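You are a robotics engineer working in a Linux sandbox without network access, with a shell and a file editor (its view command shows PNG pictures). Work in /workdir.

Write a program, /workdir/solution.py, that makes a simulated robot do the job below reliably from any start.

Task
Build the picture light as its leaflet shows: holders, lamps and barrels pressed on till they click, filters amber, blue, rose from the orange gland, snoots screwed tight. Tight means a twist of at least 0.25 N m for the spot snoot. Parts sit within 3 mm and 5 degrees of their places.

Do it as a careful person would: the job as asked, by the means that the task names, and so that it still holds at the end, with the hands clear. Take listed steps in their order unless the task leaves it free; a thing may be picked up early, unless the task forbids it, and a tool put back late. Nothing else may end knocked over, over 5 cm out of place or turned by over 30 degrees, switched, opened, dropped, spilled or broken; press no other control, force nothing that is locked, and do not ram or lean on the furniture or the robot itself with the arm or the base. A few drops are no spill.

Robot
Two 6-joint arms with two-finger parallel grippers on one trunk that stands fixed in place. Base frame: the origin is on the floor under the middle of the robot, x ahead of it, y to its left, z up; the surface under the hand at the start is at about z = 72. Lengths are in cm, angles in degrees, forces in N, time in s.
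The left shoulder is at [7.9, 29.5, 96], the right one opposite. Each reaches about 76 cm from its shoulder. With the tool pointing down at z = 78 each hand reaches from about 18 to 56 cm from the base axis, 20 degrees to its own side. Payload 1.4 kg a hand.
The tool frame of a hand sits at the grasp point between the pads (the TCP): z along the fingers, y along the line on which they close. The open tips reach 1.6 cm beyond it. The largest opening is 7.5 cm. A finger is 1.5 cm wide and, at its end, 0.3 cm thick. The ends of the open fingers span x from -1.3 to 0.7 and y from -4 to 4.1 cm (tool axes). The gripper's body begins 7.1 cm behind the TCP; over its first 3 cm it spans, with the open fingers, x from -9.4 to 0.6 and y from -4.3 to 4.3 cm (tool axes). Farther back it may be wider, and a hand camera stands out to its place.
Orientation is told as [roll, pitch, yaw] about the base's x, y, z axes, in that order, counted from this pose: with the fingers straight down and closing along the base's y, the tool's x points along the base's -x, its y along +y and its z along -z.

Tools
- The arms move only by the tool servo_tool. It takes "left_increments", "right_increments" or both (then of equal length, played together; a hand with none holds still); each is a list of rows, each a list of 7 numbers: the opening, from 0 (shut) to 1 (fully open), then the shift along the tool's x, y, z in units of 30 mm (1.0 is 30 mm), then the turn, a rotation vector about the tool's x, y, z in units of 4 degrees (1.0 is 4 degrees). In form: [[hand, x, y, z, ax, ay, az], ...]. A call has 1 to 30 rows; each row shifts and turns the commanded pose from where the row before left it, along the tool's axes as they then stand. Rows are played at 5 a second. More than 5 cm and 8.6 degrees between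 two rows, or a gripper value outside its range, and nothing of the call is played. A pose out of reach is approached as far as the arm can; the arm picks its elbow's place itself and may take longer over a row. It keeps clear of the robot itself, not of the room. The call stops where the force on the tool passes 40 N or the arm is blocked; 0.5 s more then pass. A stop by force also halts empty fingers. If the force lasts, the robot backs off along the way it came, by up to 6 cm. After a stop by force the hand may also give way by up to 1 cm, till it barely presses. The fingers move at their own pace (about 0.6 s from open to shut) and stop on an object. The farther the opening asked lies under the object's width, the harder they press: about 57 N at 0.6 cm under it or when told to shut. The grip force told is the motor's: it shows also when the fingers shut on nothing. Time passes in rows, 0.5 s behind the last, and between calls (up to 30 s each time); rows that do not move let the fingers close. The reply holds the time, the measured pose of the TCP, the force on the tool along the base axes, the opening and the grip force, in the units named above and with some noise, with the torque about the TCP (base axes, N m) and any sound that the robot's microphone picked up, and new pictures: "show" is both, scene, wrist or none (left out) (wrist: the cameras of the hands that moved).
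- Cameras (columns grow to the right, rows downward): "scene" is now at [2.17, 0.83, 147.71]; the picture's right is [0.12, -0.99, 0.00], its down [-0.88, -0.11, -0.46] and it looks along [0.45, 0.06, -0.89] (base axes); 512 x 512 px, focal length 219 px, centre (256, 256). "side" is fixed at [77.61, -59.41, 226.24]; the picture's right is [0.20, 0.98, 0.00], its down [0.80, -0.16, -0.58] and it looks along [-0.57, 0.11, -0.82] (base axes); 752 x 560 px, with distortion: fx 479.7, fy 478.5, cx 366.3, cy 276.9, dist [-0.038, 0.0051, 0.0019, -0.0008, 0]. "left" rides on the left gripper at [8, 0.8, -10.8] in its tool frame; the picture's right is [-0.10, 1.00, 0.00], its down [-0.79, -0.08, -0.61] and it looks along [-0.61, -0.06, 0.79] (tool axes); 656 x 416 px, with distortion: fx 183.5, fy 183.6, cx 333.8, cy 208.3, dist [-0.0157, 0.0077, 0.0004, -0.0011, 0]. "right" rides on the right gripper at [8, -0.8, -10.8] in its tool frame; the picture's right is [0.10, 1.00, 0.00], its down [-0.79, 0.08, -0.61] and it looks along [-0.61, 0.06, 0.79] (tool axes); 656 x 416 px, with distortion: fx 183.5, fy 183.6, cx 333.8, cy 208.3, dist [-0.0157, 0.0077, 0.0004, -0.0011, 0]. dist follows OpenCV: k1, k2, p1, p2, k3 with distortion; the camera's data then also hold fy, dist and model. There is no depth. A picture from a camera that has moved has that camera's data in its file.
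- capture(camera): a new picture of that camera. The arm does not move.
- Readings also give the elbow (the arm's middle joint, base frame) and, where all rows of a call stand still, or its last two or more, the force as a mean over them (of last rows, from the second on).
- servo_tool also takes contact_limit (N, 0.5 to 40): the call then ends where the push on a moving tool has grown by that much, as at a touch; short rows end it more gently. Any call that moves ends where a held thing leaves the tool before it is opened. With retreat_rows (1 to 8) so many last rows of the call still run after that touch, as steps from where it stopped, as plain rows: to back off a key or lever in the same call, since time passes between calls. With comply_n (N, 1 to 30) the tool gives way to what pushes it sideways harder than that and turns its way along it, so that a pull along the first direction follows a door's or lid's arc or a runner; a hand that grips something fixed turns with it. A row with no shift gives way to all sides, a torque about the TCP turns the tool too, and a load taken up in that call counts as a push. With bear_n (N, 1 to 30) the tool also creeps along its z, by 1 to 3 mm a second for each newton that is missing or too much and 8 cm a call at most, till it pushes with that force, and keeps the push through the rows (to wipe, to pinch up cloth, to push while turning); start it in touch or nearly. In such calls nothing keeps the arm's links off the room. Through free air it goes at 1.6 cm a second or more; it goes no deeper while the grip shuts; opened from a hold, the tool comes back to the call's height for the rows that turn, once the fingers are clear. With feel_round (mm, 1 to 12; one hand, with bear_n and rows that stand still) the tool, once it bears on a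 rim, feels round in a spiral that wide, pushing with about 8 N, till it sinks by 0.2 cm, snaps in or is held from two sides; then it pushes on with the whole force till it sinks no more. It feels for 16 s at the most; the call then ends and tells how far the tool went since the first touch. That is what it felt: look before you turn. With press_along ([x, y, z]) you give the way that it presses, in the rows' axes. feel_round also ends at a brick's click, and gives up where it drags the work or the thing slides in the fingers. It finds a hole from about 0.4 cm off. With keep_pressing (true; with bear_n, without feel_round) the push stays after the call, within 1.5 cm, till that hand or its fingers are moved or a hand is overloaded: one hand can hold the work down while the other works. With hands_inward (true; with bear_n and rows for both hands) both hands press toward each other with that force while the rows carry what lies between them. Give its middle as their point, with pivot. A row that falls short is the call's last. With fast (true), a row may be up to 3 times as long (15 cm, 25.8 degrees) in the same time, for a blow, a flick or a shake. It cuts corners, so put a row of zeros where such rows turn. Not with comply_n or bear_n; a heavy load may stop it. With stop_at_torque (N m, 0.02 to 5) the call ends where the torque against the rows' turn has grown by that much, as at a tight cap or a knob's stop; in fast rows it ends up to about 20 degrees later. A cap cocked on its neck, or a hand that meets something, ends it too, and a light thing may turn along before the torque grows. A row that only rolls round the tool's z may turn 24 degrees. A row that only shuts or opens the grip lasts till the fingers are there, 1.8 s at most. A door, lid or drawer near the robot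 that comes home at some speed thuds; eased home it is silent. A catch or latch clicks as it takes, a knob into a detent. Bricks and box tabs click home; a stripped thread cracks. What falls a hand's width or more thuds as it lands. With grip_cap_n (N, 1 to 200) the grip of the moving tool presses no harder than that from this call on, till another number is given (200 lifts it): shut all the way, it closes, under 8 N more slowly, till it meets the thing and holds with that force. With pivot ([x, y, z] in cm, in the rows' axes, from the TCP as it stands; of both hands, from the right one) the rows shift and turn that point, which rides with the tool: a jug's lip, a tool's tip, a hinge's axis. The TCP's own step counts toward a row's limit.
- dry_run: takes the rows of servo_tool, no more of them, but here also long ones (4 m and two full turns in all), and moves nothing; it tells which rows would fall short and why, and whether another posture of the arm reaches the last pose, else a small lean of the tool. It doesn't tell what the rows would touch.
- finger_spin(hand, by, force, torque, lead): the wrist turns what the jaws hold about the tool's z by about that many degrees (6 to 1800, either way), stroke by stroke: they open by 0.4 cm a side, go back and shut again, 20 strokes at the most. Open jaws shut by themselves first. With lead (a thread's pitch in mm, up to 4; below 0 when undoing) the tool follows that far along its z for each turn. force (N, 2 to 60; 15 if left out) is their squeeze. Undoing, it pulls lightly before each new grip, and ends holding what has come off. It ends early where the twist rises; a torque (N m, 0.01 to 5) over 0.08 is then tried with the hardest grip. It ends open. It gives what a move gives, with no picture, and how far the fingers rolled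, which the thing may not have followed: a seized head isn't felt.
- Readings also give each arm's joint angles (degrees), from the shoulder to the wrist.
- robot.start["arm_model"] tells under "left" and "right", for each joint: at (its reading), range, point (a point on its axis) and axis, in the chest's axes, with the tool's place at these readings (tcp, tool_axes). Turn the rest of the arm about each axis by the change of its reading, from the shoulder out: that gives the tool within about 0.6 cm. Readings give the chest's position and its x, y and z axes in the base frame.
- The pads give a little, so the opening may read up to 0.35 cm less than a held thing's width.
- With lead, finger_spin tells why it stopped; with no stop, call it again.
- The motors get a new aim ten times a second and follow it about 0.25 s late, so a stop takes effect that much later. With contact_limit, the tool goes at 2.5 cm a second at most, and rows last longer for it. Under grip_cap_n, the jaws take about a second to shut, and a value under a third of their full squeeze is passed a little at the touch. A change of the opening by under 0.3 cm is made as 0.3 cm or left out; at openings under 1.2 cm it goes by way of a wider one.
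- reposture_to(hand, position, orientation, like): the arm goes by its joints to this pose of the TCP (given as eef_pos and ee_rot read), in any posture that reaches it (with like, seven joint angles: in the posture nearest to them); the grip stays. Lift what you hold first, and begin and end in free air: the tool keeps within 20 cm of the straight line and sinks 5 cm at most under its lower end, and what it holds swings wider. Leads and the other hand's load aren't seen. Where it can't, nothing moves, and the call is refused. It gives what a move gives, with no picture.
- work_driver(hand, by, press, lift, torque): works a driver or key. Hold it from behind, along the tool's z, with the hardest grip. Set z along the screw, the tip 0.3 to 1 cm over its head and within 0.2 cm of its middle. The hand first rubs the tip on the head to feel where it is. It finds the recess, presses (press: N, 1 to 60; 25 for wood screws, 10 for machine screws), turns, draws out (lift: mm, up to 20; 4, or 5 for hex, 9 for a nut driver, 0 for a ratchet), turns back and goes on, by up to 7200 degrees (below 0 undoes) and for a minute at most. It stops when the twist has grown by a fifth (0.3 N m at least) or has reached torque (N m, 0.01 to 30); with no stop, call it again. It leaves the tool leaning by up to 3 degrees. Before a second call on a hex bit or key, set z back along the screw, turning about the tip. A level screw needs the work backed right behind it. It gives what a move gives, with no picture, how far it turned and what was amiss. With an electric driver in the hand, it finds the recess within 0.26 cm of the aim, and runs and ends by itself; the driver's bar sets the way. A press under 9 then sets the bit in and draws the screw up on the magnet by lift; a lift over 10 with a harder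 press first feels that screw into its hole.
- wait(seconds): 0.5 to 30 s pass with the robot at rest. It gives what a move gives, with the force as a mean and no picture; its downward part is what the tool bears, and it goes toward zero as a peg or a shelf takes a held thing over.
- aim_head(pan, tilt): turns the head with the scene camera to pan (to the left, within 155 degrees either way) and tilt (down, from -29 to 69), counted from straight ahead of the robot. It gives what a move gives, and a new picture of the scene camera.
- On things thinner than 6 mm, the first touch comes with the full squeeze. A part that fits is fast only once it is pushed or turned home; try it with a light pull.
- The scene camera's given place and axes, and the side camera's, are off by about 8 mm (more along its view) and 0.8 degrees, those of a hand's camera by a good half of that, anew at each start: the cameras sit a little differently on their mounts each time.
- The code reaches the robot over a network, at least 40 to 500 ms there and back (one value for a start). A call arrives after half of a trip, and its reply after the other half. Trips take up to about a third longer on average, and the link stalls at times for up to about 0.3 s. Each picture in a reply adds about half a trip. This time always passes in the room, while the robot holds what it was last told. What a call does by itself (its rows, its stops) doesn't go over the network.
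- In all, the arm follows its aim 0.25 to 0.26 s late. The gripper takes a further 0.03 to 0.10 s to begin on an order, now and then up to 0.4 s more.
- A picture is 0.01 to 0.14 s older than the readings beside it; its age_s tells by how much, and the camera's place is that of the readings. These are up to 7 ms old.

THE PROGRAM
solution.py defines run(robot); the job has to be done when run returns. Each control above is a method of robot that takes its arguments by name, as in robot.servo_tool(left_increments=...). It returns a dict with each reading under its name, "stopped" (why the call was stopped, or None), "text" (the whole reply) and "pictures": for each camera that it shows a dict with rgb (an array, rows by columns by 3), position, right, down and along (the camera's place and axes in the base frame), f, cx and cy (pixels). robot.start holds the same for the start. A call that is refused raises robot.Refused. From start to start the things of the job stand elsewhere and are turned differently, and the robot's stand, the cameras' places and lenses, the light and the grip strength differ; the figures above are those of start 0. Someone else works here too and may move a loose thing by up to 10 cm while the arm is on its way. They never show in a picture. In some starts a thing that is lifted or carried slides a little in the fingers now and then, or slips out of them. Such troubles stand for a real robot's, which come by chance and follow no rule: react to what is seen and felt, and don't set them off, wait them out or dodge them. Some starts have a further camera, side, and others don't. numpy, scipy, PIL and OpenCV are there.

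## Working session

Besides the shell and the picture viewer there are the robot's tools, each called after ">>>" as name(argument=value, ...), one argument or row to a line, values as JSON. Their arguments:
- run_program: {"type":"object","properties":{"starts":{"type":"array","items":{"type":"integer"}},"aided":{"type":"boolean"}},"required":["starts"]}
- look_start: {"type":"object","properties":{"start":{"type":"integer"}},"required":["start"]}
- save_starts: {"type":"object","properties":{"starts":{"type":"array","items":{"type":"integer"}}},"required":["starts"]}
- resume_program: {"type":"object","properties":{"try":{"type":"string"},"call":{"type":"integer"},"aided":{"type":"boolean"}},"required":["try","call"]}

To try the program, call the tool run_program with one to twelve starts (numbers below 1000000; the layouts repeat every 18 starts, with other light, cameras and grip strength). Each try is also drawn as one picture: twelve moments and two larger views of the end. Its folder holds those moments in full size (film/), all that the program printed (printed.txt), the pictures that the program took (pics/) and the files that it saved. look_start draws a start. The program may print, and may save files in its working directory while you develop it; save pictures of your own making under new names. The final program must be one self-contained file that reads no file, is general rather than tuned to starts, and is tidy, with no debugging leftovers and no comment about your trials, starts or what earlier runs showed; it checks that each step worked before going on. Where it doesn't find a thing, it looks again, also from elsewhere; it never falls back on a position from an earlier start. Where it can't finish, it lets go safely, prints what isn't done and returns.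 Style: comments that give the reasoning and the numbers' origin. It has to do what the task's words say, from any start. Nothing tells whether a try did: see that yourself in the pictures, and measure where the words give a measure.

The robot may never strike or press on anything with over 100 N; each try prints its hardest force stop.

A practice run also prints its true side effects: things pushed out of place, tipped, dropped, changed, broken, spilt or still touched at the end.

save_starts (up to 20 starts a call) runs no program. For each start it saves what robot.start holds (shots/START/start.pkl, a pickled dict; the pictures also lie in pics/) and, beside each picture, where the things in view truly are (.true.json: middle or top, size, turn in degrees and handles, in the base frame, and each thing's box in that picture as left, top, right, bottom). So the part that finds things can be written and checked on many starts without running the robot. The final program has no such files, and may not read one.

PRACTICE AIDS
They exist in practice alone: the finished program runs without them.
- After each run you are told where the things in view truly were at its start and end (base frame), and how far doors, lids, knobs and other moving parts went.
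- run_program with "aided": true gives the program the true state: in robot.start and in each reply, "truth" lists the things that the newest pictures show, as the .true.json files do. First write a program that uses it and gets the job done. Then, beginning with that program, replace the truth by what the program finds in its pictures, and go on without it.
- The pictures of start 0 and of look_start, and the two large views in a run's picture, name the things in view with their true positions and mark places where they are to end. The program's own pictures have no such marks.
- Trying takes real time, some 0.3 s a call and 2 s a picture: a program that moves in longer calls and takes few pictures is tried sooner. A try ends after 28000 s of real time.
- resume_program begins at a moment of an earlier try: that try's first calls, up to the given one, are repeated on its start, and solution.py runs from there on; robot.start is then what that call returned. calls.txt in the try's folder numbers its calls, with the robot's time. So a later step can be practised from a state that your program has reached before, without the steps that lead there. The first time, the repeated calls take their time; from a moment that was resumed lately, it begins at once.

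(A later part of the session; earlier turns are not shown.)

```bash
cd /workdir; cat dev/src/48_travel.py dev/src/50_calib.py dev/xbase.py dev/xstart.py dev/mk.sh dev/lib.py; tail -40 solution.py
```

```text
def surroundings(board):
    """What stands round the board, as generous blocks in the board's frame."""
    leaflets = Solid([(x, y, z) for x in (-46, 46) for y, z in ((17.5, -1.2), (33.7, 25.8), (45, 25.8), (45, -1.2))], UNKNOWN)
    return [Thing("table", board.frame, [block(170, 70, -8, -1.2, TABLE, at=(35, 8))]),
            Thing("leaflets", board.frame, [leaflets]),
            Thing("bench", board.frame, [block(40, 120, -8, 32, UNKNOWN, at=(-69, 0))]),
            Thing("boxes", board.frame, [block(20, 17, -1.2, 7, UNKNOWN, at=(58, 10.5))])]


CHEST = Thing("chest", pose(), [block(30, 80, 84, 94, HAND, at=(-2, 0))])


def limbs(arm):
    frames = joint_frames(arm.base, arm.joints)
    return [Thing("hand", frames[6], hand_solids(arm.state.width)),
            *(Thing("arm", frames[k], solids) for k, solids in LIMBS.items())]


def arm_room(arm, joints, width, things, carried=np.zeros((0, 3)), enough=3.0):
    """The room that the arm has at these joints, with carried points given in the tool frame."""
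    frames = joint_frames(arm.base, joints)
    points = apply(frames[6], np.concatenate([hand_points(width), carried]))
    balls = np.concatenate([apply(frames[k], centres) for k, centres in LIMB_BALLS.items()], -2)
    radii = np.r_[np.zeros(points.shape[-2]), np.full(balls.shape[-2], 4.5)]
    return clearance(np.concatenate([points, balls], -2), things, radii, enough)


def route(arm, goal, things, carried=np.zeros((0, 3))):
    """Corners of a short way to the goal joints that keeps clear of the things, or None."""
    start, width = arm.joints, max(arm.state.width, 7.5 * arm.opening)
    ends = arm_room(arm, np.array([start, goal]), width, things, carried)

    def clear(corners):
        steps = np.concatenate([np.linspace(first, last, int(np.abs(last - first).max() / 2.5) + 2)
                                for first, last in zip(corners, corners[1:])])
        # The way needs 2.5 cm of room; next to an end that has less, it may have less too.
        places = forward(arm.base, steps)[:, :3, 3]
        needed = np.minimum(2.5, np.minimum(
            ends[0] - 0.2 + 0.3 * np.linalg.norm(places - places[0], axis=1),
            ends[1] - 0.2 + 0.3 * np.linalg.norm(places - places[-1], axis=1)))
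        return np.all(arm_room(arm, steps, width, things, carried) >= needed)

    def tucked(joints, share):
        return joints + share * (np.array([joints[0], 0, 100, 55, 0, joints[5]]) - joints)

    def raised(joints, degrees):
        return joints + degrees * np.array([0, -1, 0.3, 0.5, 0, 0])

    def detours(joints):
        corners = [joints, *(tucked(joints, share) for share in (0.3, 0.6, 1)),
                   *(raised(joints, degrees) for degrees in (8, 16, 28))]
        corners += [backward(arm.base, shifted(forward(arm.base, joints), [0, 0, up])) for up in (5, 10)]
        return [corner for corner in corners if joint_room(corner) >= min(joint_room(joints), 0)]

    ways = [[start, first, last, goal] for first in detours(start) for last in detours(goal)]
    ways.sort(key=lambda way: np.abs(np.diff(way, axis=0) * [1, 1, 1, 0.6, 0.6, 0.5]).max(1).sum())
    for way in ways:
        if clear(way):
            return [corner for before, corner in zip(way, way[1:]) if corner is not before]
    return None


def viewpoints(arm, target, distance, lean, yaw):
    """Joints that show the target in the clear part of the picture, nearest to the wish first."""
    leans, yaws, extra = (grid.ravel() for grid in np.meshgrid(
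        np.arange(-20, 61, 10), np.arange(-130, 131, 10), [0, 4, 9]))
    axes = turn(2, yaws) @ turn(1, -leans) @ FINGERS_DOWN
    # 16 degrees off the fingers' direction, the target shows 45 rows above their tips.
    sight = arm.given_mount[:3, 3] + np.outer(distance + extra, turn(1, -16) @ Z)
    joints = backward(arm.base, pose(target - (axes @ sight[..., None])[..., 0], axes))
    cost = np.abs(leans - lean) + 0.5 * np.abs(yaws - yaw) + 4 * extra
    order = np.argsort(cost, kind="stable")
    return joints[order[joint_room(joints[order]) > 3]]

# ---------------------------------------------------------------------------
# Finding the bar and the board, and with them the arms' errors
# ---------------------------------------------------------------------------

BARE_BOARD = Thing("board", pose([40, 0, BOARD_TOP]), [block(200, 200, -1, 0, WOOD)])


def flat_pose(numbers):
    return pose([numbers[0], numbers[1], BOARD_TOP], turn(2, numbers[2]))


def ground(height, cell=0.5):
    """A grid of points at this height over all that the arms can reach."""
    return np.stack(np.meshgrid(np.arange(5, 85, cell), np.arange(-70, 70, cell), [height],
                                indexing="ij"), -1)[:, :, 0]


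def wood_and_white(view, points):
    """Which of the points show wood, which white, and which lie in the picture at all."""
    pixels = view.pixels(points)
    seen = view.inside(pixels)
    red, green, blue = np.moveaxis(view.sample(pixels) + 1, -1, 0)
    # Under all casts the board's blue is 0.4 to 0.65 of its red; the floor has less green.
    wood = seen & (blue < 0.72 * red) & (blue > 0.33 * red) & (green > 0.72 * red)
    white = seen & (blue > 0.78 * red) & (green > (np.median(green[wood]) if wood.any() else 255))
    return wood, white, seen


def best_match(points, layers, size):
    """Lay a pattern on the grid at all places and turns; gives the best score and its pose.

    Each layer is (evidence, weight, function that tells the pattern's cells from how far
    they lie along and across). Both patterns lie roughly across the robot.
    """
    cell = points[1, 0, 0] - points[0, 0, 0]
    span = np.arange(-int(size / cell), int(size / cell) + 1) * cell
    offsets = np.stack(np.meshgrid(span, span, indexing="ij"), -1)
    matches = []
    for yaw in np.arange(-114, -65, 1.5):
        along, across = np.abs(np.moveaxis(offsets @ turn(2, yaw)[:2, :2], -1, 0))
        masks = [cells(along, across) for _, _, cells in layers]
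        score = sum(cv2.filter2D(evidence.astype(np.float32), -1, weight * mask / mask.sum(), borderType=0)
                    for (evidence, weight, _), mask in zip(layers, masks))
        matches.append((score.max(), *points[np.unravel_index(score.argmax(), score.shape)][:2], yaw))
    return max(matches)[0], np.array(max(matches)[1:])


def spot_bar(view):
    """How well and where this view shows the bar: a white strip with three slots, amid wood."""
    points = ground(BOARD_TOP + BAR_HEIGHT)
    wood, white, seen = wood_and_white(view, points)
    return best_match(points, [
        (1.0 * white - wood, 1, lambda x, y: (x < 16.5) & (y < 3.4)),
        (1.0 * wood - white, 1, lambda x, y: (x < 20) & (y < 7.5) & ((x > 17.5) | (y > 5))),
        (seen & ~white, 0.7, lambda x, y: (x < 16) & (y < 0.8) & (np.abs(wrapped(x, PITCH)) < 1.8))], 22)


def spot_board(views):
    """Where the views together have the board: a field of wood with none round it."""
    points = ground(BOARD_TOP)
    woods, _, seen = np.sum([wood_and_white(view, points) for view in views], 0)
    share = woods / np.maximum(seen, 1)
    return best_match(points, [
        (share, 1, lambda x, y: (x < 39.6) & (y < 15.8) & (y > 13)),
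        (share, 1, lambda x, y: (x < 39.6) & (y < 15.8) & (x > 37)),
        (share, -1, lambda x, y: (x < 39.6) & (y < 18.5) & (y > 15.8)),
        (share, -1, lambda x, y: (x < 42.5) & (y < 15.8) & (x > 39.6))], 48)[1]


class Calibration:
    """Fits both arms' errors and the places of the bar and the board to the pictures."""

    def __init__(self, arms):
        self.arms = arms
        self.bar, self.board = (Thing(kind, pose()) for kind in ("bar", "board"))
        self.numbers = np.zeros(30)
        self.spread = np.r_[ArmModel.SPREAD, ArmModel.SPREAD, [10.0] * 6]

    def camera(self, view, numbers):
        errors = numbers[:12] if view.arm is self.arms[0] else numbers[12:24]
        return view.arm.true_pose(view.state, errors) @ view.arm.mount(errors)

    def improve(self, views, misses, scale):
        prior = np.r_[np.zeros(24), self.numbers[24:]]
        self.numbers, self.covariance = robust_step(misses, self.numbers, self.spread, scale, prior)
        self.arms[0].errors, self.arms[1].errors = self.numbers[:12], self.numbers[12:24]
        self.bar.frame, self.board.frame = flat_pose(self.numbers[24:27]), flat_pose(self.numbers[27:])
        for view in views:
            view.place()

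    def begin(self, views):
        """A first fit, from the outlines. Tells whether each arm saw the bar twice."""
        scores, places = (np.array(column) for column in zip(*map(spot_bar, views)))
        # A full match scores 2.7. Before this fit, true matches agree within some 7 cm.
        agreeing = (np.linalg.norm(places[:, None, :2] - places[:, :2], axis=-1) < 7) & (scores > 1)
        chosen = agreeing[np.argmax(agreeing @ scores)]
        spotted = [(view, place) for view, place, good in zip(views, places, chosen) if good]
        if any(sum(view.arm is arm for view, _ in spotted) < 2 for arm in self.arms):
            return False
        self.numbers[24:27] = np.median(places[chosen], 0)
        slots = np.array([[-PITCH, 0, BAR_HEIGHT], [PITCH, 0, BAR_HEIGHT]])
        targets = np.array([view.pixels(apply(flat_pose(place), slots)) for view, place in spotted])

        def misses(numbers):
            points = apply(flat_pose(numbers[24:27]), slots)
            return (np.array([view.pixels(points, self.camera(view, numbers))
                              for view, _ in spotted]) - targets).ravel()

        for scale in (15, 8, 5, 5):
            self.improve(views, misses, scale)
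        self.refine(views, (8, 6, 4, 3), [self.bar])
        self.numbers[27:] = spot_board(views)
        self.board.frame = flat_pose(self.numbers[27:])
        self.refine(views, (9, 7, 5, 4, 3, 2), [self.bar, self.board])
        return True

    def refine(self, views, reaches, things, others=()):
        """Fit the edges of the bar, or of bar and board; gives each view's share that fits."""
        around = [*others, self.bar, self.board if self.board in things else BARE_BOARD]
        for reach in reaches:
            edges = [[Edges(view, thing, [o for o in around if o is not thing], reach, 6) for thing in things]
                     for view in views]

            def by_view(numbers):
                frames = flat_pose(numbers[24:27]), flat_pose(numbers[27:])
                cameras = [self.camera(view, numbers) for view in views]
                return [np.concatenate([own.misses(frame, camera) for own, frame in zip(pair, frames)])
                        for pair, camera in zip(edges, cameras)]

            self.improve(views, lambda numbers: np.concatenate(by_view(numbers)), max(reach / 2.5, 0.7))
        return np.array([np.sum(np.abs(misses) < 1) / max(sum(own.shown for own in pair), 1)
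                         for misses, pair in zip(by_view(self.numbers), edges)])

import pickle,sys,os,time
np.set_printoptions(precision=2,suppress=True,linewidth=200)
LOG=[];ARMS={};TAG=[None]
class Spy:
    def __init__(s,r): s.r=r;s.start=r.start;s.Refused=r.Refused;LOG.append(dict(fn='start',kw={},rep=dict(r.start),aim={},tag=None))
    def __getattr__(s,n):
        def f(**kw):
            rep=getattr(s.r,n)(**kw)
            LOG.append(dict(fn=n,kw=kw,rep=dict(rep),aim={k:None if a.aim is None else a.aim.copy() for k,a in ARMS.items()},tag=TAG[0]))
            for l in rep['text'].split('\n'):
                if l.strip() and not l.startswith(('left','right','chest','head','time_s','picture')): print('   |',len(LOG)-1,n,l[:400])
            return rep
        return f
def run(robot):
    sys.stdout=open('out.txt','w',buffering=1)
    robot=Spy(robot);L,R=Arm(robot,'left'),Arm(robot,'right');L.other,R.other=R,L;ARMS.update(left=L,right=R)
    try: main(robot,L,R)
    except Exception:
        import traceback;traceback.print_exc(file=sys.stdout)
    finally: pickle.dump(LOG,open('log.pkl','wb'))
FIRST_LOOKS=[(30,30,92,0,10),(40,28,93,15,-55),(33,16,90,-5,-80),(30,8,93,5,-15),(41,4,91,25,25)]
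def go(a,q,things,carried=np.zeros((0,3)),**kw):
    way=route(a,q,things+limbs(a.other)+[CHEST],carried)
    if way is None: print('NO ROUTE',a.side,a.joints,q);return None
    return a.follow(way,**kw)
def park(a,things): return go(a,np.array([25. if a.side=='left' else -35,-22,106,75,0,0]),things,rest=0)
def calibrate(robot,L,R):
    for a in (L,R): a.forget_aim()
    unknown=[Thing('x',pose(),[block(200,200,60,82,UNKNOWN),block(200,40,60,102,UNKNOWN,at=(0,66))])]
    park(R,unknown);V=[];TAG[0]='cal'
    for a in (L,R):
        for (x,y,z,lean,yaw) in FIRST_LOOKS:
            r=go(a,backward(a.base,leaning(a,np.array([x,y*a.outward,z]),lean,yaw*a.outward)),unknown,look=True)
            if r: V.append(a.view(r))
        if a is L: park(a,unknown)
    C=Calibration([L,R]);print(C.begin(V),C.numbers);TAG[0]=None
    return C,V
def look_at(a,target,things,distance,lean,yaw,room=2.5):
    Q=viewpoints(a,np.array(target,float),distance,lean,yaw)[:150]
    for q in Q[arm_room(a,Q,7.5,things+limbs(a.other)+[CHEST])>=room][:5]:
        r=go(a,q,things,look=True)
        if r: return a.view(r)
    print('no viewpoint',target)
def survey(C,V,L,R):
    TAG[0]='survey'
    for a in (R,L):
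        things=surroundings(C.board)+[Thing('x',C.board.frame,[block(130,40,0,8.5,UNKNOWN)])]
        for (x,y,lean,yaw) in [(5,-8,0,20),(5,9,15,20),(22,9,15,0),(22,-8,0,-20),(40 if a is L else 44,-8,0,0),(40 if a is L else 44,9,15,0)]:
            v=look_at(a,apply(C.board.frame,np.array([[-x*a.outward,y,0]]))[0],things,27,lean,yaw*a.outward)
            if v: V.append(v);C.refine(V,(5,3,2),[C.bar,C.board])
        park(a,things)
    print(C.refine(V,(2,1.5),[C.bar,C.board]),C.numbers);TAG[0]=None;pickle.dump(C.numbers,open('cal.pkl','wb'))
#!/bin/bash
(cat /workdir/dev/src/*.py /workdir/dev/xbase.py; cat) > /workdir/solution.py
import glob,os,sys,pickle
_d='/workdir/dev/src'
for _f in sorted(glob.glob(_d+'/*.py')): exec(compile(open(_f).read(),_f,'exec'))
np.set_printoptions(precision=2,suppress=True,linewidth=200)
def load_old(run,tags=None):
    """views from an experiment log"""
    log=pickle.load(open(run+'/log.pkl','rb'))
    arms={s:ArmModel(s,log[0]['rep']) for s in('left','right')};V=[]
    for i,e in enumerate(log):
        if i and (tags is None or e.get('tag') in tags):
            for side,c in e['rep'].get('pictures',{}).items():
                if side in arms:
                    v=View(arms[side],c,State(side,arms[side].base,e['rep'],pose(*e['cmd'][side][:2])));v.i=i;v.entry=e;V.append(v)
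    return log,arms,V
def overlay(view,things,others=(),scale=3,crop=None,found=None,label=None):
    im=cv2.resize(view.rgb[...,::-1],None,fx=scale,fy=scale,interpolation=cv2.INTER_CUBIC)
    def dot(p,c):
        for x,y in (p+.5)*scale-.5: cv2.circle(im,(int(round(x*4)),int(round(y*4))),3,c,-1,cv2.LINE_8,2)
    for t in things:
        oth=[o for o in list(things)+list(others) if o is not t]
        if t.kind=='hand':
            for s in t.solids:
                for a,b in s.edge_ends: dot(np.clip(view.pixels(apply(t.frame,np.linspace(a,b,25))),-9,999),(255,255,0))
            continue
        p,n,c=Edges.expected(view,t,oth,3.0)
        dot(view.pixels(apply(t.frame,p)),(0,255,0))
    for e in found or []: dot(e.targets,(0,0,255))
    if crop is not None:
        x0,y0,x1,y1=[int(c) for c in crop];P=300*scale
        im=cv2.copyMakeBorder(im,P,P,P,P,0)[P+y0*scale:P+y1*scale,P+x0*scale:P+x1*scale].copy()
    cv2.putText(im,str(getattr(view,'i','')) if label is None else label,(3,12),0,.45,(0,255,255))
    return im
def sheet(ims,cols,out='/workdir/dev/m.png'):
    h=max(i.shape[0] for i in ims);w=max(i.shape[1] for i in ims)
    W=np.zeros((h*((len(ims)+cols-1)//cols),w*cols,3),np.uint8)
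    for k,i in enumerate(ims): W[k//cols*h:k//cols*h+i.shape[0],k%cols*w:k%cols*w+i.shape[1]]=i
    cv2.imwrite(out,W)
def corner_fit(view_things,fn,dims,free,move,x0,sp,its,extra=None):
    pass
def load(run,tags=None):
    log=pickle.load(open(run+'/log.pkl','rb'))
    arms={s:ArmModel(s,log[0]['rep']) for s in('left','right')};V=[];last=None
    for i,e in enumerate(log):
        if 'left_eef_pos' in e['rep']: last=e
        if (tags is None or e.get('tag') in tags):
            for side,c in e['rep'].get('pictures',{}).items():
                if side in arms:
                    v=View(arms[side],c,State(side,arms[side].base,last['rep'],last['aim'].get(side)));v.i=i;v.entry=e;V.append(v)
    return log,arms,V
def loadcal(run,tags=('cal','survey')):
    log,arms,V=load(run,tags);C=Calibration([arms['left'],arms['right']]);C.numbers=pickle.load(open(run+'/cal.pkl','rb'))
    arms['left'].errors,arms['right'].errors=C.numbers[:12],C.numbers[12:24];C.bar.frame,C.board.frame=flat_pose(C.numbers[24:27]),flat_pose(C.numbers[27:30])
    for v in V:v.place()
    return log,C,V
def loadfree(run):
    """views with freely fitted cameras, in a frame whose origin is under the board's middle"""
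    log,C,V=loadcal(run);d=pickle.load(open(run+'/free.pkl','rb'));W=pose([0,0,73.2],turn(2,-90))@inverse(d['board'])
    for v,f in zip(V,d['views']):
        v.camera=W@f[2];v.tool=v.camera@inverse(v.arm.mount());v.hand=v.hand.at(v.tool);v.q=f[4];v.cov=f[3]
    return log,V,W,Thing('bar',W@d['bar']),Thing('board',W@d['board'])
def load8(tags,run='runs/008_start0'):
    log=pickle.load(open(run+'/log.pkl','rb'));x=pickle.load(open('/workdir/dev/geo1.pkl','rb'))
    arms={s:ArmModel(s,log[0]['rep']) for s in('left','right')};arms['left'].errors=x[:12];arms['right'].errors=x[12:24];V=[]
    for i,e in enumerate(log):
        if e.get('tag') in tags:
            for side,c in e['rep'].get('pictures',{}).items():
                st={s:State(s,arms[s].base,e['rep'],pose(*e['cmd'][s][:2])) for s in arms}
                v=View(arms[side],c,st[side]);o='left' if side=='right' else 'right';v.i=i;v.entry=e;v.other=arms[o].true_pose(st[o]);v.ostate=st[o];v.oarm=arms[o];V.append(v)
    return log,arms,V
        import traceback;traceback.print_exc(file=sys.stdout)
    finally: pickle.dump(LOG,open('log.pkl','wb'))
FIRST_LOOKS=[(30,30,92,0,10),(40,28,93,15,-55),(33,16,90,-5,-80),(30,8,93,5,-15),(41,4,91,25,25)]
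def go(a,q,things,carried=np.zeros((0,3)),**kw):
    way=route(a,q,things+limbs(a.other)+[CHEST],carried)
    if way is None: print('NO ROUTE',a.side,a.joints,q);return None
    return a.follow(way,**kw)
def park(a,things): return go(a,np.array([25. if a.side=='left' else -35,-22,106,75,0,0]),things,rest=0)
def calibrate(robot,L,R):
    for a in (L,R): a.forget_aim()
    unknown=[Thing('x',pose(),[block(200,200,60,82,UNKNOWN),block(200,40,60,102,UNKNOWN,at=(0,66))])]
    park(R,unknown);V=[];TAG[0]='cal'
    for a in (L,R):
        for (x,y,z,lean,yaw) in FIRST_LOOKS:
            r=go(a,backward(a.base,leaning(a,np.array([x,y*a.outward,z]),lean,yaw*a.outward)),unknown,look=True)
            if r: V.append(a.view(r))
        if a is L: park(a,unknown)
    C=Calibration([L,R]);print(C.begin(V),C.numbers);TAG[0]=None
    return C,V
def look_at(a,target,things,distance,lean,yaw,room=2.5):
    Q=viewpoints(a,np.array(target,float),distance,lean,yaw)[:150]
    for q in Q[arm_room(a,Q,7.5,things+limbs(a.other)+[CHEST])>=room][:5]:
        r=go(a,q,things,look=True)
        if r: return a.view(r)
    print('no viewpoint',target)
def survey(C,V,L,R):
    TAG[0]='survey'
    for a in (R,L):
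        things=surroundings(C.board)+[Thing('x',C.board.frame,[block(130,40,0,8.5,UNKNOWN)])]
        for (x,y,lean,yaw) in [(5,-8,0,20),(5,9,15,20),(22,9,15,0),(22,-8,0,-20),(40 if a is L else 44,-8,0,0),(40 if a is L else 44,9,15,0)]:
            v=look_at(a,apply(C.board.frame,np.array([[-x*a.outward,y,0]]))[0],things,27,lean,yaw*a.outward)
            if v: V.append(v);C.refine(V,(5,3,2),[C.bar,C.board])
        park(a,things)
    print(C.refine(V,(2,1.5),[C.bar,C.board]),C.numbers);TAG[0]=None;pickle.dump(C.numbers,open('cal.pkl','wb'))
def main(robot,L,R):
    C,V=calibrate(robot,L,R);survey(C,V,L,R)
    things=surroundings(C.board)+[Thing('x',C.board.frame,[block(130,40,0,8.5,UNKNOWN)])]
    TAG[0]='settle'
    for k in range(3):
        look_at(L,apply(C.board.frame,np.array([[-15,0,0]]))[0],things,27,[0,30,0][k],[0,-40,-80][k]);L.call('wait',seconds=1.);L.view()
```

>>> run_program(
  starts=[27,28,29,30,31,32,33,34,35],
  aided=true,
)

```text
start 27: the program ran to its end; ended at 100 s after 37 calls; force stops 0; side effects: none; picture: runs/011_start27/film.png
truly, at the start (base frame, cm): ceiling bar middle [54.6, 1.8, 74.5], turned -92.0 degrees; amber filter middle [39.5, -14.9, 73.9], turned -96.0 degrees; blue filter middle [65.9, -14.3, 73.9], turned -70.0 degrees; rose filter middle [39.7, 9.6, 73.9], turned 74.0 degrees; lamp holder middle [38.3, -47.5, 75.0], turned -92.0 degrees; spot lamp middle [44.0, 23.6, 75.0], turned -17.0 degrees; spot barrel middle [39.7, -26.3, 75.7], turned -97.0 degrees; spot snoot middle [42.3, 37.4, 75.0], turned -132.0 degrees; lamp holder middle [58.5, -21.6, 76.2], turned -178.0 degrees; spot lamp middle [37.8, 23.5, 75.0], turned -18.0 degrees; spot barrel middle [43.6, -6.7, 75.7], turned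 28.0 degrees; spot snoot middle [56.6, 36.6, 75.0], turned 124.0 degrees; lamp holder middle [49.0, -20.1, 76.2], turned -176.0 degrees; spot lamp middle [62.6, 12.8, 75.0], turned -164.0 degrees; spot barrel middle [63.8, 1.5, 75.7], turned -52.0 degrees; spot snoot middle [64.8, 19.9, 75.0], turned -12.0 degrees
truly, at the end (base frame, cm): ceiling bar middle [54.6, 1.8, 74.5], turned -92.0 degrees; amber filter middle [39.5, -14.9, 73.9], turned -96.0 degrees; blue filter middle [65.9, -14.3, 73.9], turned -70.0 degrees; rose filter middle [39.7, 9.6, 73.9], turned 74.0 degrees; lamp holder middle [38.3, -47.5, 75.0], turned -92.0 degrees; spot lamp middle [44.0, 23.6, 75.0], turned -17.0 degrees; spot barrel middle [39.7, -26.3, 75.7], turned -97.0 degrees; spot snoot middle [42.3, 37.4, 75.0], turned -132.0 degrees; lamp holder middle [58.5, -21.6, 76.2], turned -178.0 degrees; spot lamp middle [37.8, 23.5, 75.0], turned -18.0 degrees; spot barrel middle [43.6, -6.7, 75.7], turned 28.0 degrees; spot snoot middle [56.6, 36.6, 75.0], turned 124.0 degrees; lamp holder middle [49.0, -20.1, 76.2], turned -176.0 degrees; spot lamp middle [62.6, 12.8, 75.0], turned -164.0 degrees; spot barrel middle [63.8, 1.5, 75.7], turned -52.0 degrees; spot snoot middle [64.8, 19.9, 75.0], turned -12.0 degrees

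start 28: the program ran to its end; ended at 94 s after 37 calls; force stops 0; side effects: none; picture: runs/011_start28/film.png
truly, at the start (base frame, cm): ceiling bar middle [39.5, 7.9, 74.5], turned -90.0 degrees; amber filter middle [23.0, 6.9, 73.9], turned 177.0 degrees; blue filter middle [47.5, 18.7, 73.9], turned -180.0 degrees; rose filter middle [29.9, 2.5, 73.9], turned 20.0 degrees; lamp holder middle [25.0, -11.2, 76.2], turned -117.0 degrees; spot lamp middle [28.7, 23.9, 75.0], turned 149.0 degrees; spot barrel middle [51.1, -14.8, 75.7], turned 175.0 degrees; spot snoot middle [23.3, 41.5, 75.0], turned 145.0 degrees; lamp holder middle [41.2, -36.4, 73.9], turned -153.0 degrees; spot lamp middle [20.3, 32.7, 73.9], turned -180.0 degrees; spot barrel middle [52.2, -34.3, 75.2], turned 104.0 degrees; spot snoot middle [38.4, 44.4, 75.0], turned -76.0 degrees; lamp holder middle [46.7, -19.8, 75.1], turned -23.0 degrees; spot lamp middle [50.0, 24.9, 75.0], turned 95.0 degrees; spot barrel middle [47.8, 4.8, 75.7], turned -158.0 degrees; spot snoot middle [46.2, 41.6, 75.0], turned -180.0 degrees
truly, at the end (base frame, cm): ceiling bar middle [39.5, 7.9, 74.5], turned -90.0 degrees; amber filter middle [23.0, 6.9, 73.9], turned 177.0 degrees; blue filter middle [47.5, 18.7, 73.9], turned -180.0 degrees; rose filter middle [29.9, 2.5, 73.9], turned 20.0 degrees; lamp holder middle [25.0, -11.2, 76.2], turned -117.0 degrees; spot lamp middle [28.7, 23.9, 75.0], turned 149.0 degrees; spot barrel middle [51.1, -14.8, 75.7], turned 175.0 degrees; spot snoot middle [23.3, 41.5, 75.0], turned 145.0 degrees; lamp holder middle [41.2, -36.4, 73.9], turned -153.0 degrees; spot lamp middle [20.3, 32.7, 73.9], turned -180.0 degrees; spot barrel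 middle [52.2, -34.3, 75.2], turned 104.0 degrees; spot snoot middle [38.4, 44.4, 75.0], turned -76.0 degrees; lamp holder middle [46.7, -19.8, 75.1], turned -23.0 degrees; spot lamp middle [50.0, 24.9, 75.0], turned 95.0 degrees; spot barrel middle [47.8, 4.8, 75.7], turned -158.0 degrees; spot snoot middle [46.2, 41.6, 75.0], turned -180.0 degrees

start 29: the program ran to its end; ended at 94 s after 37 calls; force stops 0; side effects: none; picture: runs/011_start29/film.png
truly, at the start (base frame, cm): ceiling bar middle [43.9, -2.3, 74.5], turned -88.0 degrees; amber filter middle [32.4, -8.0, 73.9], turned -178.0 degrees; blue filter middle [29.7, -16.3, 73.9], turned -144.0 degrees; rose filter middle [31.7, 14.5, 73.9], turned 29.0 degrees; lamp holder middle [37.2, -45.3, 73.9], turned -8.0 degrees; spot lamp middle [31.3, 6.4, 75.0], turned 43.0 degrees; spot barrel middle [28.4, -29.4, 75.7], turned 45.0 degrees; spot snoot middle [30.5, 32.6, 75.0], turned -179.0 degrees; lamp holder middle [53.3, -23.8, 76.2], turned 130.0 degrees; spot lamp middle [40.6, 19.4, 75.0], turned 120.0 degrees; spot barrel middle [43.1, -24.3, 75.7], turned -160.0 degrees; spot snoot middle [40.0, 32.7, 75.0], turned -179.0 degrees; lamp holder middle [50.7, -36.1, 76.3], turned -89.0 degrees; spot lamp middle [52.5, 12.3, 75.0], turned -106.0 degrees; spot barrel middle [54.9, -8.3, 75.7], turned 50.0 degrees; spot snoot middle [52.7, 19.5, 75.0], turned 11.0 degrees
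truly, at the end (base frame, cm): ceiling bar middle [43.9, -2.3, 74.5], turned -88.0 degrees; amber filter middle [32.4, -8.0, 73.9], turned -178.0 degrees; blue filter middle [29.7, -16.3, 73.9], turned -144.0 degrees; rose filter middle [31.7, 14.5, 73.9], turned 29.0 degrees; lamp holder middle [37.2, -45.3, 73.9], turned -8.0 degrees; spot lamp middle [31.3, 6.4, 75.0], turned 43.0 degrees; spot barrel middle [28.4, -29.4, 75.7], turned 45.0 degrees; spot snoot middle [30.5, 32.6, 75.0], turned -179.0 degrees; lamp holder middle [53.3, -23.8, 76.2], turned 130.0 degrees; spot lamp middle [40.6, 19.4, 75.0], turned 120.0 degrees; spot barrel middle [43.1, -24.3, 75.7], turned -160.0 degrees; spot snoot middle [40.0, 32.7, 75.0], turned -179.0 degrees; lamp holder middle [50.7, -36.1, 76.3], turned -89.0 degrees; spot lamp middle [52.5, 12.3, 75.0], turned -106.0 degrees; spot barrel middle [54.9, -8.3, 75.7], turned 50.0 degrees; spot snoot middle [52.7, 19.5, 75.0], turned 11.0 degrees

start 30: the program ran to its end; ended at 107 s after 37 calls; force stops 0; side effects: none; picture: runs/011_start30/film.png
truly, at the start (base frame, cm): ceiling bar middle [44.9, 1.0, 74.5], turned -89.0 degrees; amber filter middle [55.2, 4.7, 73.9], turned 18.0 degrees; blue filter middle [27.9, -3.3, 73.9], turned -94.0 degrees; rose filter middle [35.6, 14.9, 73.9], turned 169.0 degrees; lamp holder middle [33.7, -34.7, 76.3], turned -89.0 degrees; spot lamp middle [56.6, 14.5, 75.0], turned -44.0 degrees; spot barrel middle [31.2, -24.7, 75.7], turned 172.0 degrees; spot snoot middle [31.8, 36.5, 75.0], turned -10.0 degrees; lamp holder middle [47.5, -49.8, 75.0], turned 109.0 degrees; spot lamp middle [28.8, 10.0, 75.0], turned 48.0 degrees; spot barrel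 middle [43.2, -24.1, 75.7], turned -35.0 degrees; spot snoot middle [40.8, 41.3, 74.7], turned -121.0 degrees; lamp holder middle [53.7, -25.8, 76.2], turned -103.0 degrees; spot lamp middle [56.5, 24.6, 75.0], turned -86.0 degrees; spot barrel middle [56.4, -17.2, 75.7], turned 49.0 degrees; spot snoot middle [54.7, 34.6, 75.0], turned -141.0 degrees
truly, at the end (base frame, cm): ceiling bar middle [44.9, 1.0, 74.5], turned -89.0 degrees; amber filter middle [55.2, 4.7, 73.9], turned 18.0 degrees; blue filter middle [27.9, -3.3, 73.9], turned -94.0 degrees; rose filter middle [35.6, 14.9, 73.9], turned 169.0 degrees; lamp holder middle [33.7, -34.7, 76.3], turned -89.0 degrees; spot lamp middle [56.6, 14.5, 75.0], turned -44.0 degrees; spot barrel middle [31.2, -24.7, 75.7], turned 172.0 degrees; spot snoot middle [31.8, 36.5, 75.0], turned -10.0 degrees; lamp holder middle [47.5, -49.8, 75.0], turned 109.0 degrees; spot lamp middle [28.8, 10.0, 75.0], turned 48.0 degrees; spot barrel middle [43.2, -24.1, 75.7], turned -35.0 degrees; spot snoot middle [40.8, 41.3, 74.7], turned -121.0 degrees; lamp holder middle [53.7, -25.8, 76.2], turned -103.0 degrees; spot lamp middle [56.5, 24.6, 75.0], turned -86.0 degrees; spot barrel middle [56.4, -17.2, 75.7], turned 49.0 degrees; spot snoot middle [54.7, 34.6, 75.0], turned -141.0 degrees

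start 31: the program ran to its end; ended at 95 s after 37 calls; force stops 0; side effects: none; picture: runs/011_start31/film.png
truly, at the start (base frame, cm): ceiling bar middle [38.5, -3.4, 74.5], turned -93.0 degrees; amber filter middle [31.0, -2.8, 73.9], turned 9.0 degrees; blue filter middle [23.7, -12.5, 73.9], turned 44.0 degrees; rose filter middle [29.8, 16.7, 73.9], turned -92.0 degrees; lamp holder middle [24.8, -38.2, 76.3], turned -93.0 degrees; spot lamp middle [23.8, 26.3, 75.0], turned 52.0 degrees; spot barrel middle [23.0, -23.8, 75.7], turned 20.0 degrees; spot snoot middle [31.7, 32.5, 75.0], turned -95.0 degrees; lamp holder middle [34.2, -38.6, 76.3], turned -93.0 degrees; spot lamp middle [49.1, 33.6, 75.0], turned 42.0 degrees; spot barrel middle [39.9, -28.5, 75.7], turned -159.0 degrees; spot snoot middle [41.8, 28.1, 75.0], turned -5.0 degrees; lamp holder middle [44.4, -49.0, 73.9], turned 10.0 degrees; spot lamp middle [46.8, 21.3, 75.1], turned -93.0 degrees; spot barrel middle [47.6, -14.8, 75.7], turned 130.0 degrees; spot snoot middle [49.7, 8.3, 75.0], turned -39.0 degrees
truly, at the end (base frame, cm): ceiling bar middle [38.5, -3.4, 74.5], turned -93.0 degrees; amber filter middle [31.0, -2.8, 73.9], turned 9.0 degrees; blue filter middle [23.7, -12.5, 73.9], turned 44.0 degrees; rose filter middle [29.8, 16.7, 73.9], turned -92.0 degrees; lamp holder middle [24.8, -38.2, 76.3], turned -93.0 degrees; spot lamp middle [23.8, 26.3, 75.0], turned 52.0 degrees; spot barrel middle [23.0, -23.8, 75.7], turned 20.0 degrees; spot snoot middle [31.7, 32.5, 75.0], turned -95.0 degrees; lamp holder middle [34.2, -38.6, 76.3], turned -93.0 degrees; spot lamp middle [49.1, 33.6, 75.0], turned 42.0 degrees; spot barrel middle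 [39.9, -28.5, 75.7], turned -159.0 degrees; spot snoot middle [41.8, 28.1, 75.0], turned -5.0 degrees; lamp holder middle [44.4, -49.0, 73.9], turned 10.0 degrees; spot lamp middle [46.8, 21.3, 75.1], turned -93.0 degrees; spot barrel middle [47.6, -14.8, 75.7], turned 130.0 degrees; spot snoot middle [49.7, 8.3, 75.0], turned -39.0 degrees

start 32: the program ran to its end; ended at 112 s after 37 calls; force stops 0; side effects: none; picture: runs/011_start32/film.png
truly, at the start (base frame, cm): ceiling bar middle [45.2, 0.9, 74.5], turned -89.0 degrees; amber filter middle [55.9, -11.4, 73.9], turned -169.0 degrees; blue filter middle [32.0, -7.0, 73.9], turned -155.0 degrees; rose filter middle [32.1, 4.8, 73.9], turned 67.0 degrees; lamp holder middle [29.6, -39.3, 76.2], turned -67.0 degrees; spot lamp middle [30.9, 17.8, 75.0], turned -66.0 degrees; spot barrel middle [32.8, -19.7, 75.7], turned -69.0 degrees; spot snoot middle [33.3, 37.4, 75.0], turned -2.0 degrees; lamp holder middle [45.4, -44.0, 73.9], turned -32.0 degrees; spot lamp middle [55.4, 43.5, 73.3], turned -168.0 degrees; spot barrel middle [38.2, -28.4, 75.7], turned -32.0 degrees; spot snoot middle [41.7, 40.7, 74.8], turned 90.0 degrees; lamp holder middle [57.4, -23.7, 76.2], turned -63.0 degrees; spot lamp middle [55.2, 12.3, 75.0], turned 106.0 degrees; spot barrel middle [56.5, 3.4, 75.7], turned -85.0 degrees; spot snoot middle [55.7, 19.6, 75.0], turned -95.0 degrees
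truly, at the end (base frame, cm): ceiling bar middle [45.2, 0.9, 74.5], turned -89.0 degrees; amber filter middle [55.9, -11.4, 73.9], turned -169.0 degrees; blue filter middle [32.0, -7.0, 73.9], turned -155.0 degrees; rose filter middle [32.1, 4.8, 73.9], turned 67.0 degrees; lamp holder middle [29.6, -39.3, 76.2], turned -67.0 degrees; spot lamp middle [30.9, 17.8, 75.0], turned -66.0 degrees; spot barrel middle [32.8, -19.7, 75.7], turned -69.0 degrees; spot snoot middle [33.3, 37.4, 75.0], turned -2.0 degrees; lamp holder middle [45.4, -44.0, 73.9], turned -32.0 degrees; spot lamp middle [55.4, 43.5, 73.3], turned -168.0 degrees; spot barrel middle [38.2, -28.4, 75.7], turned -32.0 degrees; spot snoot middle [41.7, 40.7, 74.8], turned 90.0 degrees; lamp holder middle [57.4, -23.7, 76.2], turned -63.0 degrees; spot lamp middle [55.2, 12.3, 75.0], turned 106.0 degrees; spot barrel middle [56.5, 3.4, 75.7], turned -85.0 degrees; spot snoot middle [55.7, 19.6, 75.0], turned -95.0 degrees

start 33: the program ran to its end; ended at 96 s after 37 calls; force stops 0; side effects: none; picture: runs/011_start33/film.png
truly, at the start (base frame, cm): ceiling bar middle [35.6, -2.1, 74.5], turned -91.0 degrees; amber filter middle [47.0, -17.3, 73.9], turned -99.0 degrees; blue filter middle [19.2, -2.7, 73.9], turned -129.0 degrees; rose filter middle [47.6, 15.2, 73.9], turned -168.0 degrees; lamp holder middle [22.8, -37.2, 76.3], turned -91.0 degrees; spot lamp middle [25.2, 12.8, 75.0], turned 79.0 degrees; spot barrel middle [22.1, -24.4, 75.7], turned 128.0 degrees; spot snoot middle [24.4, 31.8, 75.0], turned 179.0 degrees; lamp holder middle [37.0, -56.9, 74.6], turned 89.0 degrees; spot lamp middle [29.3, 1.3, 75.0], turned 0.0 degrees; spot barrel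 middle [32.6, -24.2, 75.7], turned -47.0 degrees; spot snoot middle [33.2, 33.8, 75.0], turned 171.0 degrees; lamp holder middle [41.8, -37.6, 76.3], turned -91.0 degrees; spot lamp middle [35.8, 26.2, 75.0], turned -154.0 degrees; spot barrel middle [43.1, -28.2, 75.7], turned 118.0 degrees; spot snoot middle [42.2, 35.9, 75.0], turned 115.0 degrees
truly, at the end (base frame, cm): ceiling bar middle [35.6, -2.1, 74.5], turned -91.0 degrees; amber filter middle [47.0, -17.3, 73.9], turned -99.0 degrees; blue filter middle [19.2, -2.7, 73.9], turned -129.0 degrees; rose filter middle [47.6, 15.2, 73.9], turned -168.0 degrees; lamp holder middle [22.8, -37.2, 76.3], turned -91.0 degrees; spot lamp middle [25.2, 12.8, 75.0], turned 79.0 degrees; spot barrel middle [22.1, -24.4, 75.7], turned 128.0 degrees; spot snoot middle [24.4, 31.8, 75.0], turned 179.0 degrees; lamp holder middle [37.0, -56.9, 74.6], turned 89.0 degrees; spot lamp middle [29.3, 1.3, 75.0], turned 0.0 degrees; spot barrel middle [32.6, -24.2, 75.7], turned -47.0 degrees; spot snoot middle [33.2, 33.8, 75.0], turned 171.0 degrees; lamp holder middle [41.8, -37.6, 76.3], turned -91.0 degrees; spot lamp middle [35.8, 26.2, 75.0], turned -154.0 degrees; spot barrel middle [43.1, -28.2, 75.7], turned 118.0 degrees; spot snoot middle [42.2, 35.9, 75.0], turned 115.0 degrees

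start 34: the program ran to its end; ended at 94 s after 37 calls; force stops 0; side effects: none; picture: runs/011_start34/film.png
truly, at the start (base frame, cm): ceiling bar middle [40.7, 6.0, 74.5], turned -92.0 degrees; amber filter middle [28.6, 1.8, 73.9], turned -167.0 degrees; blue filter middle [26.0, -9.6, 73.9], turned 64.0 degrees; rose filter middle [49.9, 1.4, 73.9], turned -96.0 degrees; lamp holder middle [27.7, -29.0, 76.3], turned -92.0 degrees; spot lamp middle [30.6, 22.8, 75.0], turned -72.0 degrees; spot barrel middle [30.3, -20.5, 75.7], turned -17.0 degrees; spot snoot middle [26.8, 38.8, 75.0], turned -157.0 degrees; lamp holder middle [51.5, -7.5, 76.2], turned 46.0 degrees; spot lamp middle [31.4, 13.9, 75.0], turned -155.0 degrees; spot barrel middle [37.4, -20.3, 75.7], turned -92.0 degrees; spot snoot middle [40.2, 46.0, 74.8], turned -32.0 degrees; lamp holder middle [54.7, -38.3, 73.9], turned 149.0 degrees; spot lamp middle [46.3, 35.5, 75.0], turned -117.0 degrees; spot barrel middle [46.8, -16.3, 75.7], turned -146.0 degrees; spot snoot middle [49.2, 12.2, 75.0], turned -20.0 degrees
truly, at the end (base frame, cm): ceiling bar middle [40.7, 6.0, 74.5], turned -92.0 degrees; amber filter middle [28.6, 1.8, 73.9], turned -167.0 degrees; blue filter middle [26.0, -9.6, 73.9], turned 64.0 degrees; rose filter middle [49.9, 1.4, 73.9], turned -96.0 degrees; lamp holder middle [27.7, -29.0, 76.3], turned -92.0 degrees; spot lamp middle [30.6, 22.8, 75.0], turned -72.0 degrees; spot barrel middle [30.3, -20.5, 75.7], turned -17.0 degrees; spot snoot middle [26.8, 38.8, 75.0], turned -157.0 degrees; lamp holder middle [51.5, -7.5, 76.2], turned 46.0 degrees; spot lamp middle [31.4, 13.9, 75.0], turned -155.0 degrees; spot barrel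 middle [37.4, -20.3, 75.7], turned -92.0 degrees; spot snoot middle [40.2, 46.0, 74.8], turned -32.0 degrees; lamp holder middle [54.7, -38.3, 73.9], turned 149.0 degrees; spot lamp middle [46.3, 35.5, 75.0], turned -117.0 degrees; spot barrel middle [46.8, -16.3, 75.7], turned -146.0 degrees; spot snoot middle [49.2, 12.2, 75.0], turned -20.0 degrees

start 35: the program ran to its end; ended at 92 s after 37 calls; force stops 0; side effects: none; picture: runs/011_start35/film.png
truly, at the start (base frame, cm): ceiling bar middle [46.0, 10.9, 74.5], turned -90.0 degrees; amber filter middle [29.7, 9.8, 73.9], turned -45.0 degrees; blue filter middle [38.1, -1.8, 73.9], turned 19.0 degrees; rose filter middle [34.0, 19.9, 73.9], turned -90.0 degrees; lamp holder middle [30.1, -34.7, 74.6], turned -97.0 degrees; spot lamp middle [30.2, 45.9, 75.0], turned -153.0 degrees; spot barrel middle [38.5, -12.4, 75.7], turned -46.0 degrees; spot snoot middle [35.5, 27.9, 75.0], turned -62.0 degrees; lamp holder middle [40.2, -34.3, 74.6], turned 92.0 degrees; spot lamp middle [57.1, 30.4, 75.0], turned 102.0 degrees; spot barrel middle [54.7, -31.5, 75.3], turned 22.0 degrees; spot snoot middle [41.6, 47.3, 75.0], turned 120.0 degrees; lamp holder middle [57.9, -5.6, 76.2], turned -108.0 degrees; spot lamp middle [54.2, 11.5, 75.0], turned 34.0 degrees; spot barrel middle [51.4, -18.1, 75.7], turned -125.0 degrees; spot snoot middle [51.6, 42.1, 75.0], turned 153.0 degrees
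truly, at the end (base frame, cm): ceiling bar middle [46.0, 10.9, 74.5], turned -90.0 degrees; amber filter middle [29.7, 9.8, 73.9], turned -45.0 degrees; blue filter middle [38.1, -1.8, 73.9], turned 19.0 degrees; rose filter middle [34.0, 19.9, 73.9], turned -90.0 degrees; lamp holder middle [30.1, -34.7, 74.6], turned -97.0 degrees; spot lamp middle [30.2, 45.9, 75.0], turned -153.0 degrees; spot barrel middle [38.5, -12.4, 75.7], turned -46.0 degrees; spot snoot middle [35.5, 27.9, 75.0], turned -62.0 degrees; lamp holder middle [40.2, -34.3, 74.6], turned 92.0 degrees; spot lamp middle [57.1, 30.4, 75.0], turned 102.0 degrees; spot barrel middle [54.7, -31.5, 75.3], turned 22.0 degrees; spot snoot middle [41.6, 47.3, 75.0], turned 120.0 degrees; lamp holder middle [57.9, -5.6, 76.2], turned -108.0 degrees; spot lamp middle [54.2, 11.5, 75.0], turned 34.0 degrees; spot barrel middle [51.4, -18.1, 75.7], turned -125.0 degrees; spot snoot middle [51.6, 42.1, 75.0], turned 153.0 degrees
```

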